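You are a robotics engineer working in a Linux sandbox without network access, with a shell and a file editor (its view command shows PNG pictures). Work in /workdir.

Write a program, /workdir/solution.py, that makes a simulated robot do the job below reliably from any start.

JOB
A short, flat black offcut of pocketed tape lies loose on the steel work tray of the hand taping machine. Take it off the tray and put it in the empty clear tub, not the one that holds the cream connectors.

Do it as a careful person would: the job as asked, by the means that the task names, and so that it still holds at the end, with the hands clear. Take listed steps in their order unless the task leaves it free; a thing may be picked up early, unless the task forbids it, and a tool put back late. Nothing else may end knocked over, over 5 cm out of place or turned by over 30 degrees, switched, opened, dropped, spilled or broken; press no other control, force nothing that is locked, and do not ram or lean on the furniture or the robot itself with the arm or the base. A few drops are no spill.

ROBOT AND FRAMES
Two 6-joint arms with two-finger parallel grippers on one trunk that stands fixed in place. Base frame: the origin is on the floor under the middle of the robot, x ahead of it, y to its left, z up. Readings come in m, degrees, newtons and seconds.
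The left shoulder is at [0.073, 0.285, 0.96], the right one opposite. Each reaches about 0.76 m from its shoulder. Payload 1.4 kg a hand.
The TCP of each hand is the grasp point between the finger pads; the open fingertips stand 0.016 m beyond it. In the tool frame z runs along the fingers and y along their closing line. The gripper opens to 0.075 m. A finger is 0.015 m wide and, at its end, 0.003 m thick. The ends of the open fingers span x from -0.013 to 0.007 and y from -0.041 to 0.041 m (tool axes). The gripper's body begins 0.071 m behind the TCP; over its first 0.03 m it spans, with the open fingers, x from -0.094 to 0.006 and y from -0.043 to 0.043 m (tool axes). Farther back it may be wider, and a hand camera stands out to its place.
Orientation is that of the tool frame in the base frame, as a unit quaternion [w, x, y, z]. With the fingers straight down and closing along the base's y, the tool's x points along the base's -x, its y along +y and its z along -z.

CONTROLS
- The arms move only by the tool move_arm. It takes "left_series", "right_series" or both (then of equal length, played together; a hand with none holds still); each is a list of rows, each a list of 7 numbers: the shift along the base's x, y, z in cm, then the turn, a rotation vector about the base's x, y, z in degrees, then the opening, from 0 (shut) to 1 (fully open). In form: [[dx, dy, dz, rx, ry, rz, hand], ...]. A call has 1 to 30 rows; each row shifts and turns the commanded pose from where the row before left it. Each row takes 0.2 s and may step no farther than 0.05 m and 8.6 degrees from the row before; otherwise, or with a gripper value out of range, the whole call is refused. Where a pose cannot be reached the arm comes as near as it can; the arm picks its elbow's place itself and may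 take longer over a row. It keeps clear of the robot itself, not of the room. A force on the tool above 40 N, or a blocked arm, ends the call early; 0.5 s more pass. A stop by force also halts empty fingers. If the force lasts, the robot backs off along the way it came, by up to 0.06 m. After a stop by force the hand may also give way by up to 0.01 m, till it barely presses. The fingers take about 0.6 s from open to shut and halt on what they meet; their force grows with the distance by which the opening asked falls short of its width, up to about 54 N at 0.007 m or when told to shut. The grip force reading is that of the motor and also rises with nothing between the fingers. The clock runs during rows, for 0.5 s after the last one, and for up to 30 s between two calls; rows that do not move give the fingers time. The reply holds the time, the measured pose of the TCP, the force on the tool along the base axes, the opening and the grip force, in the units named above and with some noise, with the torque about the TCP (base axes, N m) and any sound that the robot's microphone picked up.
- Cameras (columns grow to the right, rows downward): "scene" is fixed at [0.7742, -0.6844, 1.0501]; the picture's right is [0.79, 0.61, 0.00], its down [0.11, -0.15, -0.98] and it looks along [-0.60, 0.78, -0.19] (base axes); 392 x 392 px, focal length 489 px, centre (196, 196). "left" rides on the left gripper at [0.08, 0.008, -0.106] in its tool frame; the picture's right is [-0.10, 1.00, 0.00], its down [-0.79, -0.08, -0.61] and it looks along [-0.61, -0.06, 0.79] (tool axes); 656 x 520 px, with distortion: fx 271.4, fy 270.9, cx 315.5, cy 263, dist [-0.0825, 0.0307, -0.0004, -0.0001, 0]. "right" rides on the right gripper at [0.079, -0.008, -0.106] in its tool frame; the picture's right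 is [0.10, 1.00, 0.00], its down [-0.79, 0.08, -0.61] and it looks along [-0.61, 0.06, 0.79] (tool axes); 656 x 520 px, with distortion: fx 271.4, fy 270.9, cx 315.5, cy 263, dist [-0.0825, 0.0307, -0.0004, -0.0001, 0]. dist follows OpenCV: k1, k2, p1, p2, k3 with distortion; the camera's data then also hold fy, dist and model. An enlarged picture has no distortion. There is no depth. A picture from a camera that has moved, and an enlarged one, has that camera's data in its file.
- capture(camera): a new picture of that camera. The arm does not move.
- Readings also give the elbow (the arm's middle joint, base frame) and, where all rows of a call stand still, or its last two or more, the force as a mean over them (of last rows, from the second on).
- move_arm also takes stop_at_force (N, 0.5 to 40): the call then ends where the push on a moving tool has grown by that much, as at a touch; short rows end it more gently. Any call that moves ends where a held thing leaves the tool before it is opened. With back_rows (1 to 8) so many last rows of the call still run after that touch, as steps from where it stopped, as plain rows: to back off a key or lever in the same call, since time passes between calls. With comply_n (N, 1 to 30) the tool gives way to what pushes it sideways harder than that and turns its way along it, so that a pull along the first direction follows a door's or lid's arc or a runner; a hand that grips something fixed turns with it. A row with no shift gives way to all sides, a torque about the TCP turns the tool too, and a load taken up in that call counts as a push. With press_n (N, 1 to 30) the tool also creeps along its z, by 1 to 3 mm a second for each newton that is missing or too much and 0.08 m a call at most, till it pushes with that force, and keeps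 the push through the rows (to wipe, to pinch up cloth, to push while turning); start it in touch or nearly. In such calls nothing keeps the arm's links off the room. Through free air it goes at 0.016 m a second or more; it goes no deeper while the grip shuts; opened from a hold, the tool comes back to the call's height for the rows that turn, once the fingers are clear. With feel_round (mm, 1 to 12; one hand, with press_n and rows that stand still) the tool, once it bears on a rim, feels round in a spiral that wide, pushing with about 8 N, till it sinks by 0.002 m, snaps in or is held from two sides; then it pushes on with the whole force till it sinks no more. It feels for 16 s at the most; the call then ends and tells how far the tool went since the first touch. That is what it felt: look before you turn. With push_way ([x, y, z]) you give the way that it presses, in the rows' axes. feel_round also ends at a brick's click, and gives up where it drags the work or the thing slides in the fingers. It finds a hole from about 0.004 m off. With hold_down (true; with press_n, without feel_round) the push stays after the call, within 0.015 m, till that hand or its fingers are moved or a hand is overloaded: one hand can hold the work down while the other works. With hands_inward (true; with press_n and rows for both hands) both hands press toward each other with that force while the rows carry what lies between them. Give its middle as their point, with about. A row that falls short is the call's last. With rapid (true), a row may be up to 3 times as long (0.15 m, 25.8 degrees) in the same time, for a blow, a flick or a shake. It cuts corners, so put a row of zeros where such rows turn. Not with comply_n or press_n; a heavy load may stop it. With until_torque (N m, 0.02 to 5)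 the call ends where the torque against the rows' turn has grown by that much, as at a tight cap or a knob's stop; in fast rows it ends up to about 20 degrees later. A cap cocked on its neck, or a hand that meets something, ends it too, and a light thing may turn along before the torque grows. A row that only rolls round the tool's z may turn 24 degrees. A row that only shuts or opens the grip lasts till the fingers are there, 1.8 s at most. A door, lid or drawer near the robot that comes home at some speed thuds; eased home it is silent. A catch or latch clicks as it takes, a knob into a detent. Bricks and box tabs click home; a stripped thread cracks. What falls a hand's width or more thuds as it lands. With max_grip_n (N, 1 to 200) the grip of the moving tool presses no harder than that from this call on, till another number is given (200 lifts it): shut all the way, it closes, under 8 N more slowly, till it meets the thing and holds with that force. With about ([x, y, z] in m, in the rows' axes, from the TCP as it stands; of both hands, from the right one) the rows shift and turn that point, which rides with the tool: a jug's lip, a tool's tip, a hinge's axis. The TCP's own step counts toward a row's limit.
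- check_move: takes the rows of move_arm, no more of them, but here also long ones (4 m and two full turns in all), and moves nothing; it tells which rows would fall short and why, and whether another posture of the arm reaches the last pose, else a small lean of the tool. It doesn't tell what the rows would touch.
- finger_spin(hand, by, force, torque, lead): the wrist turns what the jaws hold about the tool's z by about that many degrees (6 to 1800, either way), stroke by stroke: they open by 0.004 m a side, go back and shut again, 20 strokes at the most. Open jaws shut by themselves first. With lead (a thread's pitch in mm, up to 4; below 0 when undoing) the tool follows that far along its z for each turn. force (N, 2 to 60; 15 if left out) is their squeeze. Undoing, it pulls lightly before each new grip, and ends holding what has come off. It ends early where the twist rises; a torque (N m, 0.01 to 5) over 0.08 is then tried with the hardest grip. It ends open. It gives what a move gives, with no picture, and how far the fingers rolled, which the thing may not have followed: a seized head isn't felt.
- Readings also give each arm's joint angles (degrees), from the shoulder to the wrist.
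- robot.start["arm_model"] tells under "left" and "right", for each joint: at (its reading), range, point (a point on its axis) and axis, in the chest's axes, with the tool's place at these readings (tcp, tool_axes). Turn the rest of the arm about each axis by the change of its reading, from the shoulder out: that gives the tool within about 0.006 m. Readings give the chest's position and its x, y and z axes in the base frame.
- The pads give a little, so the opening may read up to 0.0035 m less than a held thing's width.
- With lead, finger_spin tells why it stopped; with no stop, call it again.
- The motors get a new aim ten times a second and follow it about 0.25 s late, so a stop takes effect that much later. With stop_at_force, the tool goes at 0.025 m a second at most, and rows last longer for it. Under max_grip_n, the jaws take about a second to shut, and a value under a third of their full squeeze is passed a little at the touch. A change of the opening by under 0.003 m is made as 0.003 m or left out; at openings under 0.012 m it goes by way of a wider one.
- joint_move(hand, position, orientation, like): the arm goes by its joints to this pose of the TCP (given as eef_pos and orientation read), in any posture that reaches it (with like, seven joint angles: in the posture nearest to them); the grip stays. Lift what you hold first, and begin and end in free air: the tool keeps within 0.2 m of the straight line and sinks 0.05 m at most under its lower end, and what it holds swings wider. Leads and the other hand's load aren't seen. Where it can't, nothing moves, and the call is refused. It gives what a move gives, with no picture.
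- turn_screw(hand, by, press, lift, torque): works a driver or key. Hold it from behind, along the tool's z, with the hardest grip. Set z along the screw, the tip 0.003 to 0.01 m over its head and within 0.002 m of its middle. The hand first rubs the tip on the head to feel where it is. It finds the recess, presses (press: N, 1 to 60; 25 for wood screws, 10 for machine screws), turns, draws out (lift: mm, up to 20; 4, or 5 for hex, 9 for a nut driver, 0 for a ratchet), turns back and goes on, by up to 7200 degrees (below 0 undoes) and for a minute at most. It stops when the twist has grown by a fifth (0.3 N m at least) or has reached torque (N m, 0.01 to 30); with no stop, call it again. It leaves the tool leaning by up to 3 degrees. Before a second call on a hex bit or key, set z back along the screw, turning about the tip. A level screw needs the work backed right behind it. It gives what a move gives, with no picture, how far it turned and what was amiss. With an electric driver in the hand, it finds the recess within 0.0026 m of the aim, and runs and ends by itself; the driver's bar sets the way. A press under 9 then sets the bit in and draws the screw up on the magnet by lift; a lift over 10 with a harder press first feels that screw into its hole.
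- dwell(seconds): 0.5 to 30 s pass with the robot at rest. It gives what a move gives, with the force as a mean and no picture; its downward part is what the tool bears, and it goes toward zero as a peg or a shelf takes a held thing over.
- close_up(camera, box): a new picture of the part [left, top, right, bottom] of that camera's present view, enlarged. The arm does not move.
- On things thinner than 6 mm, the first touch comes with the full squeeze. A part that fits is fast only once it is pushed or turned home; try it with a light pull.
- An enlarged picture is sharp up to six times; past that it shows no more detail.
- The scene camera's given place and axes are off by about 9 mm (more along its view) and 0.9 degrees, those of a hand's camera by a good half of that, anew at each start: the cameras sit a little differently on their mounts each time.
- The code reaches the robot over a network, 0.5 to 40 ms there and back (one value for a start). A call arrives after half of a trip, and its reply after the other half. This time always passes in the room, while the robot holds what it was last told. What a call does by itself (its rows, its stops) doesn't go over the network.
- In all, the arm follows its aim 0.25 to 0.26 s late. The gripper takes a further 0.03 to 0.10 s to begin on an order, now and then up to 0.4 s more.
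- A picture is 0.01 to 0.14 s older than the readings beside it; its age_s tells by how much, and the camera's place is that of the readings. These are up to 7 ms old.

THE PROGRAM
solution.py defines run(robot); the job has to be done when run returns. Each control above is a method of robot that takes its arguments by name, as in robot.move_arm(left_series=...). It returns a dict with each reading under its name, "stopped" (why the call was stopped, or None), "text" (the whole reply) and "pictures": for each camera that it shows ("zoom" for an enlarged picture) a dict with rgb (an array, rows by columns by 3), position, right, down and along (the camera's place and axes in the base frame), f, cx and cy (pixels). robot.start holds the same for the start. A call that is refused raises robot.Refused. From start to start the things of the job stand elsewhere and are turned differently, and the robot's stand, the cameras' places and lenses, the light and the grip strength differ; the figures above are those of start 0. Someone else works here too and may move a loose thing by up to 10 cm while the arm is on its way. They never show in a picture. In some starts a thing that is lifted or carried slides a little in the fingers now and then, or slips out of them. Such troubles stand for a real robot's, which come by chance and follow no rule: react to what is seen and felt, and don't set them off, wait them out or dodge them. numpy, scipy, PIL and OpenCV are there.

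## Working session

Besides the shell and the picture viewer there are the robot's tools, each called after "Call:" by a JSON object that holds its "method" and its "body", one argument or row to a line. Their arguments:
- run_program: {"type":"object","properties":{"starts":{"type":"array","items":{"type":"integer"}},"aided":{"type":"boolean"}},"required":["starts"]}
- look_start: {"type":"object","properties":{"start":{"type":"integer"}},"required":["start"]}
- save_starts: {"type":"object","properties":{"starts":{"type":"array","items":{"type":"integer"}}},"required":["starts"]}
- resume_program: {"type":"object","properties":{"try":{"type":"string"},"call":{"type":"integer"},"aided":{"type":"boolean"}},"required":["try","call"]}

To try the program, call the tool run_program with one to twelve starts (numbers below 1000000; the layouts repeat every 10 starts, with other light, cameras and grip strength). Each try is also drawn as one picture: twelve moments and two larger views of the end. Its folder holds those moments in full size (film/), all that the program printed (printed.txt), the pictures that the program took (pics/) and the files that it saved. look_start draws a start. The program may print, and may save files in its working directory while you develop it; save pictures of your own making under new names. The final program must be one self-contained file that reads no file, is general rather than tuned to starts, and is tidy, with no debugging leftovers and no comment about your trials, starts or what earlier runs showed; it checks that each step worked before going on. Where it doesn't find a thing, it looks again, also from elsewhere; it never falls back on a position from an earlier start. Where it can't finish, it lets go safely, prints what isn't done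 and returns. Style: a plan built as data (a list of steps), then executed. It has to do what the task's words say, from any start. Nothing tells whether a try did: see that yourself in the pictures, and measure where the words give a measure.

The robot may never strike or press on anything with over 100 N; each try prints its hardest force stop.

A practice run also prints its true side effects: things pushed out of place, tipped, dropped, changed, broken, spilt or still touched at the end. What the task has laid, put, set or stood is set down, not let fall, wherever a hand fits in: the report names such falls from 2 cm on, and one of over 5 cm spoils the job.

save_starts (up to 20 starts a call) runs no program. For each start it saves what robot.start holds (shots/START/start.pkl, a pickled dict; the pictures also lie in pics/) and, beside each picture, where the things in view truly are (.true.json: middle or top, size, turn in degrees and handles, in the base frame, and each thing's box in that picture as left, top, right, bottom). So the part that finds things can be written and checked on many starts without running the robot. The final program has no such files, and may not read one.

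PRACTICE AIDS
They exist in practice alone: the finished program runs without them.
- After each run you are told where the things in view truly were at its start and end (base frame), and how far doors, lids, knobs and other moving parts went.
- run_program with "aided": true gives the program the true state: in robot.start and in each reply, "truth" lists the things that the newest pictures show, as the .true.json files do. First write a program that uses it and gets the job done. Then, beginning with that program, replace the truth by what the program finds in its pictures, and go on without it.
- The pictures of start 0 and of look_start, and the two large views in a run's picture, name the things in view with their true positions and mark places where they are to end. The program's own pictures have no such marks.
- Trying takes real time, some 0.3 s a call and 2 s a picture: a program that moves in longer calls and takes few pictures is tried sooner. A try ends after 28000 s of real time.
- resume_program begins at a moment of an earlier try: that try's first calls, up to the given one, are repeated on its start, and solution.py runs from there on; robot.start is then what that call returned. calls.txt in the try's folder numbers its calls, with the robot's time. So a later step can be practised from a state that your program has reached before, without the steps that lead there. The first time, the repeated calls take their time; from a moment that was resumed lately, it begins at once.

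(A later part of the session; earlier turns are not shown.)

```bash
cd /workdir; cat src/e_steps.py; cat dev/wrap.py; cat build.sh; cat dev/v.sh; cat dev/t25.py
```

```text
# ---------------------------------------------------------------- the steps

class Job:
    """What the steps know and hand on to each other."""

    def __init__(self, robot):
        self.hand, self.spare_hand = Hand(robot, "right"), Hand(robot, "left")
        self.room = None
        self.tape = None        # the offcut's pose where it lies
        self.hold = None        # the tool's pose in the offcut's frame
        self.grasp = None       # the tool's pose where it took the offcut
        self.placing = None     # the corner of the tub and the roll to go in with
        self.tries = 0          # how often it was brought over the tub in this hold
        self.seatings = 0       # how often it was slid into a corner
        self.held = self.over_floor = self.done = False

    @property
    def carried(self):
        """The offcut's pose while it is held."""
        return self.hand.pose @ inverse(self.hold)

    @property
    def points(self):
        """Points on the gripper and on what it holds, in the tool frame."""
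        skin = self.hand.skin(max(self.hand.opening, self.hand.asked_opening))
        return np.vstack([skin, carry(inverse(self.hold), TAPE_POINTS)]) if self.held else skin

    def pose_at(self, stage):
        return self.room.tub @ tape_in_tub(*self.placing, stage) @ self.hold


def travel(job, goal):
    """Take the working hand to the goal along an arch that keeps clear of everything."""
    hand, points = job.hand, job.points
    path = hand.joint_path(goal)
    arch = np.sqrt(np.abs(np.sin(np.linspace(0, np.pi, len(path)))))
    best, most = path, -np.inf
    for bump in sorted(itertools.product((0, -0.025), (0, 0.025), (0, 0.02, 0.04, 0.07)), key=np.linalg.norm):
        way = np.array([shifted(pose, share * np.array(bump)) for pose, share in zip(path, arch)])
        free = min(job.room.clearance(way[1:-1], points).min() / 0.022,
                   hand.solve(way[1:-1])[1].min() / (4 * DEG), 1)
        if free > most + 0.1:
            best, most = way, free
        if most > 0.9:
            break
    hand.follow(best[1:], 0.025)


def rise(job, height):
    """Take the working hand up till it and its load are that high over the tray."""
    hand = job.hand
    lift = job.room.tray[2, 3] + height - carry(hand.pose, job.points)[:, 2].min()
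    if lift > 0.005:
        ways = [shifted(hand.pose, (-back * lift, 0, lift)) for back in (0, 0.15, 0.3, 0.5)]
        slack = np.minimum(hand.solve(ways)[1], 4 * DEG)
        hand.reach(ways[slack.argmax()], 0.008, stride=0.012)


def lookout(hand, position, yaw):
    """A pose with the fingers down, leaning away from the shoulder as far as the reach needs."""
    outward = unit((position - hand.arm.points[0]) * (1, 1, 0))
    upright = frame(turn([0, 0, np.pi + yaw]) @ TOOL_DOWN, position)
    poses = [turned(upright, turn(np.cross(outward, (0, 0, lean * DEG)))) for lean in range(0, 45, 3)]
    return poses[np.minimum(hand.solve(poses)[1], 8 * DEG).argmax()]


def tub_outline(tub, shape, margin):
    return carry(tub, box_points([*(-shape.rim - margin), 0], [*(shape.rim + margin), shape.height], 1.0))


def tape_outline(tape, margin):
    return carry(tape, box_points(-TAPE_HALF - margin, TAPE_HALF + margin, 1.0))


def settled(tape):
    """The offcut's pose without the slight tilts that come from measuring."""
    yaw, pitch, roll = Rotation.from_matrix(tape[:3, :3]).as_euler("ZYX")
    return frame(yaw_pitch_roll(yaw, pitch * (abs(pitch) > 5 * DEG), roll * (abs(roll) > 10 * DEG)), tape[:3, 3])


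def upright(tub):
    """A tub's pose without the tilt that comes from measuring; the middle of its rim stays."""
    up = np.array([0, 0, EMPTY_TUB.height])
    return frame(turn([0, 0, np.arctan2(tub[1, 0], tub[0, 0])]), carry(tub, up) - up)


def end_heights(tub, tape):
    """How high the middles of the offcut's two ends lie over the tub's foot, the lower one first."""
    return np.sort(carry(inverse(tub) @ tape, np.outer((-1, 1), TAPE_HALF * (1, 0, 0)))[:, 2])


def lies_in(job, tape):
    """Whether the offcut is inside the tub; after the last seating one end may rest on the rim."""
    allowance = 0.015 * (job.seatings >= MOST_SEATINGS)
    outside = wall_distance(EMPTY_TUB, carry(inverse(job.room.tub) @ tape, TAPE_CORNERS)).max()
    low, high = end_heights(job.room.tub, tape)
    return outside < 0.008 + allowance and low < 0.03 and high < EMPTY_TUB.height + allowance


def find_machine(job):
    """Place the machine by its green button."""
    hands = (job.hand, job.spare_hand)
    views = [hand.view(hand.wide_picture) for hand in hands]
    for shift in ((0, 0, 0), (-0.04, -0.04, 0.02), (0.10, 0, 0)):
        if any(shift):
            job.hand.reach(shifted(job.hand.pose, shift), 0.02, stride=0.025)
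            views = [hand.look() for hand in hands]
        for view in views:
            button = find_button(view)
            if button is not None:
                job.room = Room(fit_machine(view, button))
                return
    raise Setback("the taping machine was not found")


def park_spare_hand(job):
    hand = job.spare_hand
    hand.follow(hand.joint_path(lookout(hand, np.array(PARKING), 0))[1:], 0.03)
    if np.linalg.norm(hand.pose[:3, 3] - PARKING) > 0.05:
        raise Setback("the left hand is still in the way")


def find_tubs(job, wide, close):
    """Look for the tub with the connectors and for the empty one, as far as they are not known."""
    room, yaws = job.room, np.arange(0, 180, 4) * DEG
    cream = cream_spots(wide, shifted(room.tray, (0, 0, 0.015)), TRAY_HALF - 0.02)
    if room.connector_tub is None and len(cream) > 30:
        middle = frame(position=np.r_[np.median(cream, axis=0)[:2], room.tray[2, 3]])
        room.connector_tub = upright(find_tub(wide, CONNECTOR_TUB, middle, (0.03, 0.04), yaws).pose)

    def masked(view):
        if job.tape is not None:
            view.hide(tape_outline(job.tape, 0), 0.002)
        if room.connector_tub is not None:
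            view.hide(tub_outline(room.connector_tub, CONNECTOR_TUB, 0), 0.001)
        return view

    if room.tub is None:
        rough = upright(find_tub(masked(close), EMPTY_TUB, room.tray, TRAY_HALF - 0.04, yaws).pose)
        tub = fit_tub(masked(job.hand.look(tub_outline(rough, EMPTY_TUB, 0.015))), EMPTY_TUB, rough)
        on_tray = abs(tub.pose[2, 3] - room.tray[2, 3]) < 0.015
        empty = np.sum(wall_distance(EMPTY_TUB, carry(inverse(tub.pose), cream)) < 0) < 10
        if tub.score > 0.42 and tub.seen > 0.5 and on_tray and empty:
            room.tub = upright(tub.pose)


def survey(job):
    """Find the offcut and the tubs, from one place after another till they are seen."""
    hand, room = job.hand, job.room
    job.tape, hand.asked_opening, hand.level = None, FULL_OPENING, hand.first_level
    for number, (place, yaw) in enumerate(LOOKOUTS):
        travel(job, lookout(hand, room.button + place, yaw * DEG))
        if number == 0:
            room.tub = room.connector_tub = None
        wide = hand.look()
        hand.locate_camera(wide)
        room.button = fit_machine(wide, room.button)
        ahead = frame(position=np.r_[room.tray[0, 3], hand.pose[1, 3], room.tray[2, 3]])
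        close = hand.look(plane_grid(ahead, (TRAY_HALF[0] + 0.02, 0.16), 0.02).reshape(-1, 3))
        for view in (close, wide):
            if job.tape is None:
                fit = find_tape(view, shifted(room.tray, (0, 0, 0.02)), TRAY_HALF + 0.03)
                job.tape = fit and settled(fit.pose)
        find_tubs(job, wide, close)
        if job.tape is not None and room.tub is not None:
            job.done = lies_in(job, job.tape)
            return
    raise Setback("the offcut was not found" if job.tape is None else "the empty tub was not found")


def see_tape_again(job):
    """Measure the lying offcut afresh from close by."""
    view = job.hand.look(np.vstack([tape_outline(job.tape, 0.015), carry(job.hand.pose, fingertips(job.hand))]))
    job.hand.locate_camera(view)
    fit = find_tape(view, job.tape, (0.11, 0.05))
    if fit is None:
        raise Setback("the offcut is no longer where it was")
    tape = like(settled(fit.pose), job.tape)
    distance, angle = apart(tape, job.tape)
    if distance > 0.03 or angle > 15 * DEG:
        raise Setback("the offcut has moved")
    job.tape = tape


def fingertips(hand):
    side = hand.opening / 2 + 0.015
    return box_points((-0.03, -side, -0.005), (0.012, side, 0.018), 1.0)


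def line_up(job):
    """Bring the open fingers just over the offcut, steering by the hand's camera."""
    hand = job.hand
    job.hold = best_hold(hand, job.room, job.tape)
    hand.asked_opening = PICK_OPENING
    travel(job, shifted(job.tape @ job.hold, (0, 0, HOVER)))
    for height in (0.035, 0.02, 0.014, 0.012):
        see_tape_again(job)
        miss = carry(inverse(job.tape), carry(hand.pose, TIP)) - carry(job.hold, TIP)
        if abs(miss[0]) < 0.005 and abs(miss[1]) < 0.003 and miss[2] < 0.026:
            return
        hand.reach(shifted(job.tape @ job.hold, (0, 0, height)), 0.003)
    if abs(miss[1]) > 0.006:
        raise Setback("the fingers did not come over the offcut")


def check_grip(job):
    if not 0.016 < job.hand.opening < 0.029:
        raise Setback("the offcut is not between the fingers")


def grip(job):
    """Set the fingertips lightly on the tray on both sides of the offcut, and shut them."""
    hand = job.hand
    grasp = job.tape @ job.hold
    hand.follow([shifted(grasp, (0, 0, -0.006))], 0.004)
    if hand.pose[2, 3] > grasp[2, 3] - 0.001:
        hand.follow([shifted(grasp, (0, 0, -0.003))], 0.004)
    job.grasp, job.held, job.tries = hand.pose, True, 0
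    job.tape = like(job.tape, grasp)
    job.hold = inverse(job.tape) @ grasp
    hand.set_opening(0)
    check_grip(job)


def see_hold(job, view):
    """Measure how the offcut sits in the fingers."""
    check_grip(job)
    fit = find_tape(view, job.carried, (0.11, 0.03))
    if fit is None:
        raise Setback("the offcut is not seen in the fingers")
    tape = like(fit.pose, job.carried)
    across = view.tool[:3, 1] * np.sign(view.tool[:3, 1] @ tape[:3, 1])
    normal = unit(np.cross(tape[:3, 0], across))
    tape[:3, 1:3] = np.c_[np.cross(normal, tape[:3, 0]), normal]
    job.hold = inverse(tape) @ view.tool


def lift(job):
    rise(job, EMPTY_TUB.height + 0.015)
    see_hold(job, job.hand.look(tape_outline(job.carried, 0.015)))


def choose_placing(job):
    best = best_placing(job.hand, job.room, job.hold, -0.3)
    if best is None:
        raise Setback("the offcut cannot go into the tub the way it is held")
    job.placing = best[1:]


def sighting_pose(job):
    """A pose near the offcut's way in from which the hand's camera sees the tub well."""
    hand, room, points = job.hand, job.room, job.points
    lines = rectangle_edges((0, 0, 0), EMPTY_TUB.rim, 0, 1, piece=0.02)
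    marks = carry(room.tub, [[edge.start + (0, 0, z) for edge in lines] for z in (0, EMPTY_TUB.height)])
    rated = []
    for slope, back, up in itertools.product((SLOPE, 0), (-0.03, 0, 0.03, 0.06, 0.09), (0, 0.03)):
        tape = room.tub @ tape_in_tub(*job.placing, ABOVE, slope)
        tape = shifted(tape, back * unit(tape[:3, 0] * (1, 1, 0)) + (0, 0, up))
        pose = tape @ job.hold
        view = View(hand.wide_picture, pose @ hand.camera, pose, hand.opening)
        view.hide(carry(tape, TAPE_CORNERS), 0.001)
        room.hide_walls(view)
        steepness = unit(view.camera[:3, 3] - marks[1].mean(0))[2]
        sight = view.sample(marks)[1].mean() * min(steepness / 0.6, 1) ** 0.5
        free = min(ease(hand, room, [pose], points) - 0.8, 0)
        rated.append((sight + 2 * free + 0.15 * slope - 0.5 * (abs(back) + up), pose))
    return max(rated, key=lambda pair: pair[0])[1]


def see_tub(job, view, tape, search):
    """Measure the tub afresh, up to search from its known place, in a picture that also shows the offcut."""
    view.hide(tape_outline(tape, 0), 0.001)
    job.room.hide_walls(view)
    fit = find_tub(view, EMPTY_TUB, job.room.tub, (search, search), np.arange(-9, 10, 3) * DEG)
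    if fit.score < 0.4 or fit.seen < 0.3:
        raise Setback("the tub is no longer where it was")
    return fit.pose


def look_into_tub(job):
    """A picture of the tub and the held offcut; the hold is measured in it."""
    view = job.hand.look(np.vstack([tape_outline(job.carried, 0.01), tub_outline(job.room.tub, EMPTY_TUB, 0.02)]))
    see_hold(job, view)
    return view


def sight_tub(job):
    """Carry the offcut to the tub, and measure the two in one picture."""
    room = job.room
    check_grip(job)
    job.tries += 1
    if job.tries > 4:
        raise Setback("the offcut does not go into the tub in this hold")
    for _ in range(3):
        expected = room.tub
        choose_placing(job)
        travel(job, sighting_pose(job))
        view = look_into_tub(job)
        room.tub = job.hand.level_by(see_tub(job, view, job.carried, 0.11))
        distance, angle = apart(room.tub, expected)
        if distance < 0.025 and angle < 8 * DEG:
            return
    raise Setback("the tub was not seen twice in the same place")


def lower(job):
    """Take the low end down inside the tub, and measure the tub once more from there."""
    hand, room = job.hand, job.room
    travel(job, job.pose_at(ABOVE))
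    if np.linalg.norm((hand.pose - job.pose_at(ABOVE))[:2, 3]) > 0.005:
        hand.reach(job.pose_at(ABOVE), 0.005, tries=2)
    hand.reach(job.pose_at(INSIDE), 0.008, stride=0.006, tries=2)
    view = look_into_tub(job)
    room.tub = between(room.tub, upright(see_tub(job, view, job.carried, 0.004)), 0.5)
    if end_heights(room.tub, job.carried)[0] > EMPTY_TUB.height + 0.003:
        raise Setback("the offcut's low end did not go into the tub")
    job.over_floor = True


def seat(job):
    """Slide the low end down into the corner till the other end is under the rim."""
    job.seatings += 1
    for stage in SEATING:
        job.hand.reach(job.pose_at(stage), 0.003, stride=0.005, tries=1)
    look_into_tub(job)
    low, high = end_heights(job.room.tub, job.carried)
    if low > 0.025 or (high > EMPTY_TUB.height - 0.001 and job.seatings < MOST_SEATINGS):
        raise Setback("the offcut did not go under the rim")


def release(job):
    """Open just enough to free the offcut, and draw the fingers out of the tub."""
    job.tape = job.room.tub @ tape_in_tub(job.placing[0], 0, RESTING)
    job.hand.set_opening(RELEASE_OPENING)
    job.held = job.over_floor = False
    rise(job, EMPTY_TUB.height + 0.04)


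def check(job):
    """See that the offcut lies in the tub, and take the hand well away."""
    hand, room = job.hand, job.room
    view = hand.look(tub_outline(room.tub, EMPTY_TUB, 0.02))
    tape = find_tape(view, job.tape, (0.11, 0.05))
    if tape is None:
        raise Setback("the offcut is not seen in the tub")
    room.tub = upright(see_tub(job, view, tape.pose, 0.015))
    if not lies_in(job, tape.pose):
        raise Setback("the offcut is not seen wholly in the tub")
    place, yaw = LOOKOUTS[0]
    travel(job, lookout(hand, room.button + place, yaw * DEG))
    job.done = True


def back_out(job):
    """Take the hand up out of the tub, keeping its hold."""
    rise(job, EMPTY_TUB.height + 0.015)
    job.over_floor = False


def let_go(job):
    """Set down whatever is held, and take the hand up clear of the tray."""
    hand = job.hand
    if job.held and hand.opening > 0.003 and not job.over_floor:
        with contextlib.suppress(Setback, hand.robot.Refused):
            rise(job, EMPTY_TUB.height + 0.015)
            travel(job, shifted(job.grasp, (0, 0, HOVER)))
            hand.reach(job.grasp, 0.003)
    if job.held:
        job.held = job.over_floor = False
        hand.set_opening(RELEASE_OPENING)
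    if job.room is not None:
        rise(job, EMPTY_TUB.height + 0.04)


# Each step checks its own outcome. After a setback its recovery runs, and the plan goes on from back_to.
Step = namedtuple("Step", "name action recovery back_to")
PLAN = [
    Step("find the machine", find_machine, let_go, "find the machine"),
    Step("park the left hand", park_spare_hand, let_go, "park the left hand"),
    Step("survey the tray", survey, let_go, "survey the tray"),
    Step("line up over the offcut", line_up, let_go, "survey the tray"),
    Step("grip the offcut", grip, let_go, "survey the tray"),
    Step("lift the offcut", lift, let_go, "survey the tray"),
    Step("carry it to the empty tub", sight_tub, let_go, "survey the tray"),
    Step("lower one end into the tub", lower, back_out, "carry it to the empty tub"),
    Step("seat it under the rim", seat, back_out, "carry it to the empty tub"),
    Step("release it", release, let_go, "survey the tray"),
    Step("check that it lies in the tub", check, let_go, "survey the tray"),
]


def run(robot):
    job, names = Job(robot), [step.name for step in PLAN]
    index = setbacks = 0
    while not job.done and setbacks < MOST_SETBACKS:
        step = PLAN[index]
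        try:
            step.action(job)
            index += 1
        except (Setback, robot.Refused) as trouble:
            print(f"Setback in '{step.name}': {trouble}")
            index, setbacks = names.index(step.back_to), setbacks + 1
            recovery = step.recovery if setbacks < MOST_SETBACKS else let_go
            with contextlib.suppress(Setback, robot.Refused):
                recovery(job)
    print("Done: the offcut lies in the empty tub." if job.done else
          "Not done: the offcut is not seen to lie in the empty tub.")


# ---- practice wrapper
import pickle as _pk, time as _tm
np.set_printoptions(precision=1, suppress=True, linewidth=220)
_run = run
EXTRA=False
_S = dict(sb=[], mv=[], log=[], th={}, job=None, step='')
def _ypr(T): return Rotation.from_matrix(T[:3,:3]).as_euler('ZYX',degrees=True)
def _err(T,name,dz=0):
    t=_S['th'].get(name)
    if T is None: return 'None'
    y=_ypr(T)
    if t is None: return str(np.r_[T[:3,3]*1000,y])
    y[0]=(y[0]-t['yaw']+90)%180-90
    return 'err'+str(np.r_[(T[:3,3]+[0,0,dz]-t['centre'])*1000,y])+' true tilt %s'%t.get('tilt')
class _Proxy:
    def __init__(s,r): s.r=r; s.start=r.start; s.Refused=r.Refused; s.last=r.start
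    def _note(s,r):
        for t in r.get('truth') or []: _S['th'][t['name']]=t
    def move_arm(s,**k):
        r=s.r.move_arm(**k); _S['mv'].append((k,{a:b for a,b in r.items() if a!='pictures'},_S['step'])); s.last=r; s._note(r)
        side='right' if 'right_series' in k else 'left'; rows=np.array(k[side+'_series'])
        print('      mv',side[0],len(rows),'t=%.1f'%r['t'],'cmd',rows[:,:3].sum(0)*10,rows[:,3:6].sum(0),'pos',np.array(r[side+'_eef_pos'])*1000,'F',r[side+'_force'],'w %.1f'%(r[side+'_width']*1000),r[side+'_finger_force'],r['stopped'] or '', 'SOUND '+r['text'] if any(w in r['text'] for w in('thud','sound','heard')) else '')
        return r
    def _pic(s,r,k):
        s._note(r); j=_S['job']; h=j.hand if k['camera']==j.hand.side else j.spare_hand
        _S['log'].append(dict(pic=list(r['pictures'].values())[0],cam=k['camera'],box=k.get('box'),tag=_S['step'],truth=r.get('truth'),read={a:b for a,b in s.last.items() if a not in('pictures','text')},
            tool=h.pose,camera=h.pose@h.camera,opening=h.opening,tape=j.tape,hold=j.hold,held=j.held,tub=j.room and j.room.tub,button=j.room and j.room.button))
        print('    pic',len(_S['log'])-1,k.get('box'))
        return r
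    def capture(s,**k): return s._pic(s.r.capture(**k),k)
    def close_up(s,**k): return s._pic(s.r.close_up(**k),k)
def _trace(name,after):
    f=globals()[name]
    def g(*a,**k):
        t=_tm.process_time(); r=f(*a,**k); print('    ',name,after(r,*a),'(%.1fs)'%(_tm.process_time()-t)); return r
    globals()[name]=g
_TUB='near hand taper reject tub'
_trace('find_tape',lambda r,*a: r and (_err(r.pose,'tape sample'),'%.2f %.2f'%(r.score,r.seen)))
_trace('find_tub',lambda r,v,sh,*a: (_err(r.pose,_TUB if sh is EMPTY_TUB else 'connector feed tub',sh.height/2),'%.2f %.2f'%(r.score,r.seen)))
_trace('best_hold',lambda r,*a:(r[:3,3]*1000,_ypr(r)))
_trace('choose_placing',lambda r,j:(j.placing[0],round(j.placing[1]/DEG),'yaw',round(_ypr(j.pose_at(ABOVE))[0]%360-180),'hold',j.hold[:3,3]*1000,_ypr(j.hold)))
_trace('see_tape_again',lambda r,j:('tip in tape',carry(inverse(j.tape),carry(j.hand.pose,TIP))*1000,'cam',j.hand.camera_shift*1000,round(j.hand.camera_score,2)))
def _rel(tub,tape):
    c=carry(inverse(tub)@tape,TAPE_CORNERS); lo,hi=(c[4:],c[:4]) if c[4:,2].mean()<c[:4,2].mean() else (c[:4],c[4:])
    return 'low wall %.1f z %.1f | high wall %.1f z %.1f..%.1f | ypr %s'%(wall_distance(EMPTY_TUB,lo).max()*1000,lo[:,2].min()*1000,wall_distance(EMPTY_TUB,hi).max()*1000,hi[:,2].min()*1000,hi[:,2].max()*1000,_ypr(inverse(tub)@tape))
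_trace('look_into_tub',lambda r,j,*a:(_rel(j.room.tub,j.carried),'tip',carry(j.hold,TIP)*1000,_ypr(j.hold)))
_trace('see_tub',lambda r,j,*a:_err(r,_TUB,.03))
_trace('sighting_pose',lambda r,j,*a:(carry(inverse(j.room.tub@tape_in_tub(*j.placing,ABOVE)),(r@inverse(j.hold))[:3,3])*1000,_ypr(r@inverse(j.hold))))
if EXTRA:
    _lower=lower
    def lower(job):
        _S['step']='extra wide'; job.hand.look()
        _S['step']='extra above'
        travel(job,job.pose_at(ABOVE)); look_into_tub(job)
        _S['step']='lower'
        _lower(job)
    _see=see_tape_again
    def see_tape_again(job):
        if job.hand.pose[2,3]>job.tape[2,3]+.062: job.hand.look()
        _see(job)
    PLAN=[s._replace(action=lower) if s.action is _lower else s for s in PLAN]
_trace('lies_in',lambda r,j,tape:(r,_rel(j.room.tub,tape)))
_J=Job
def Job(robot):
    j=_J.__new__(_J); _S['job']=j; j.__init__(robot); print('level',turn_vector(j.hand.level)/DEG); return j
def _named(st):
    def act(job):
        _S['step']=st.name; print('==',st.name)
        try: return st.action(job)
        except Exception as e: _S['sb'].append(str(e)[:50]); raise
    return st._replace(action=act)
PLAN=[_named(s) for s in PLAN]
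def run(robot):
    p=_Proxy(robot); p._note(robot.start)
    try: _run(p)
    finally:
        _pk.dump(_S['log'],open('log.pkl','wb')); _pk.dump(_S['mv'],open('mv.pkl','wb')); print('SETBACKS',_S['sb'],' '*1500)
#!/bin/sh
cd /workdir; cat src/*.py > solution.py; [ "$1" = dev ] && cat dev/wrap.py >> solution.py; python3 -c "import ast;ast.parse(open('solution.py').read())"; wc -l solution.py
#!/bin/sh
# compact log: v.sh RUN [from-pattern] [n]
sed -n "/${2:-==}/,\$p" runs/$1/printed.txt | grep -vE 'find_tub|^ +pic|^ *$' | sed -E "s/array\(//g; s/np\.(float64|True_|False_)/\1/g; s/ \([0-9.]+s\)//; s/true tilt/tt/; s/[']//g; s/  +/ /g; s/\[ /[/g; s/\]\)/]/g; s/ w [0-9.]+ [0-9.]+//" | cut -c1-170 | head -${3:-60}
exec(open('/workdir/dev/t4.py').read().split("if __name")[0])
rng=np.random.default_rng(int(sys.argv[1]))
def free(room,tape):
    P=carry(tape,TAPE_POINTS); lo,hi=room.button[:2]+TRAY[:,:2]
    tubs=[(room.tub,EMPTY_TUB),(room.connector_tub,CONNECTOR_TUB)]
    O=tub_outline(room.tub,EMPTY_TUB,0); ring=carry(room.tub,np.array([e.start for e in rectangle_edges((0,0,.06),EMPTY_TUB.rim,0,1,.01)]))
    return all(wall_distance(s,carry(inverse(t),P)+(0,0,1)).min()>.004 for t,s in tubs) and (P[:,:2]>lo+.003).all() and (P[:,:2]<hi-.003).all() and (O[:,:2]>lo+.003).all() and (O[:,:2]<hi-.003).all() and wall_distance(CONNECTOR_TUB,carry(inverse(room.connector_tub),ring)).min()>.004
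for i in range(10):
    r=R(); r.start=pickle.load(open(f'shots/{i}/start.pkl','rb')); th=things(i); h=Hand(r,'right'); out=[]
    for n in range(8):
        while True:
            room=Room(np.array(th['near hand taper feed button']['handles'][0])); room.tub=tp(th['near hand taper reject tub'],.736); room.connector_tub=tp(th['connector feed tub'],.736); tape=tp(th['tape sample'])
            a=rng.uniform(0,6.3); s=np.array([np.cos(a),np.sin(a),0])*rng.uniform(.04,.1)
            if n%2: room.tub=shifted(room.tub,s)
            else: tape=shifted(tape,s)
            if free(room,tape): break
        try:
            H=best_hold(h,room,tape); g=tape@H; hold=inverse(like(tape,g))@g; sc=best_placing(h,room,hold,-1)[0]
            c=room.clearance([g],h.skin(PICK_OPENING))[0]*1000
            if sc<.3 or c<6: out.append('%s%s place %.2f clear %.0f'%('tub' if n%2 else 'tape',s[:2].round(3)*1000,sc,c))
        except Setback: out.append('FAIL %s%s'%('tub' if n%2 else 'tape',s[:2].round(3)*1000))
    print(i,out)
```

```bash
cd /workdir; ./build.sh dev; grep -n "^EXTRA" solution.py
```

```text
1306 solution.py
1234:EXTRA=False
```

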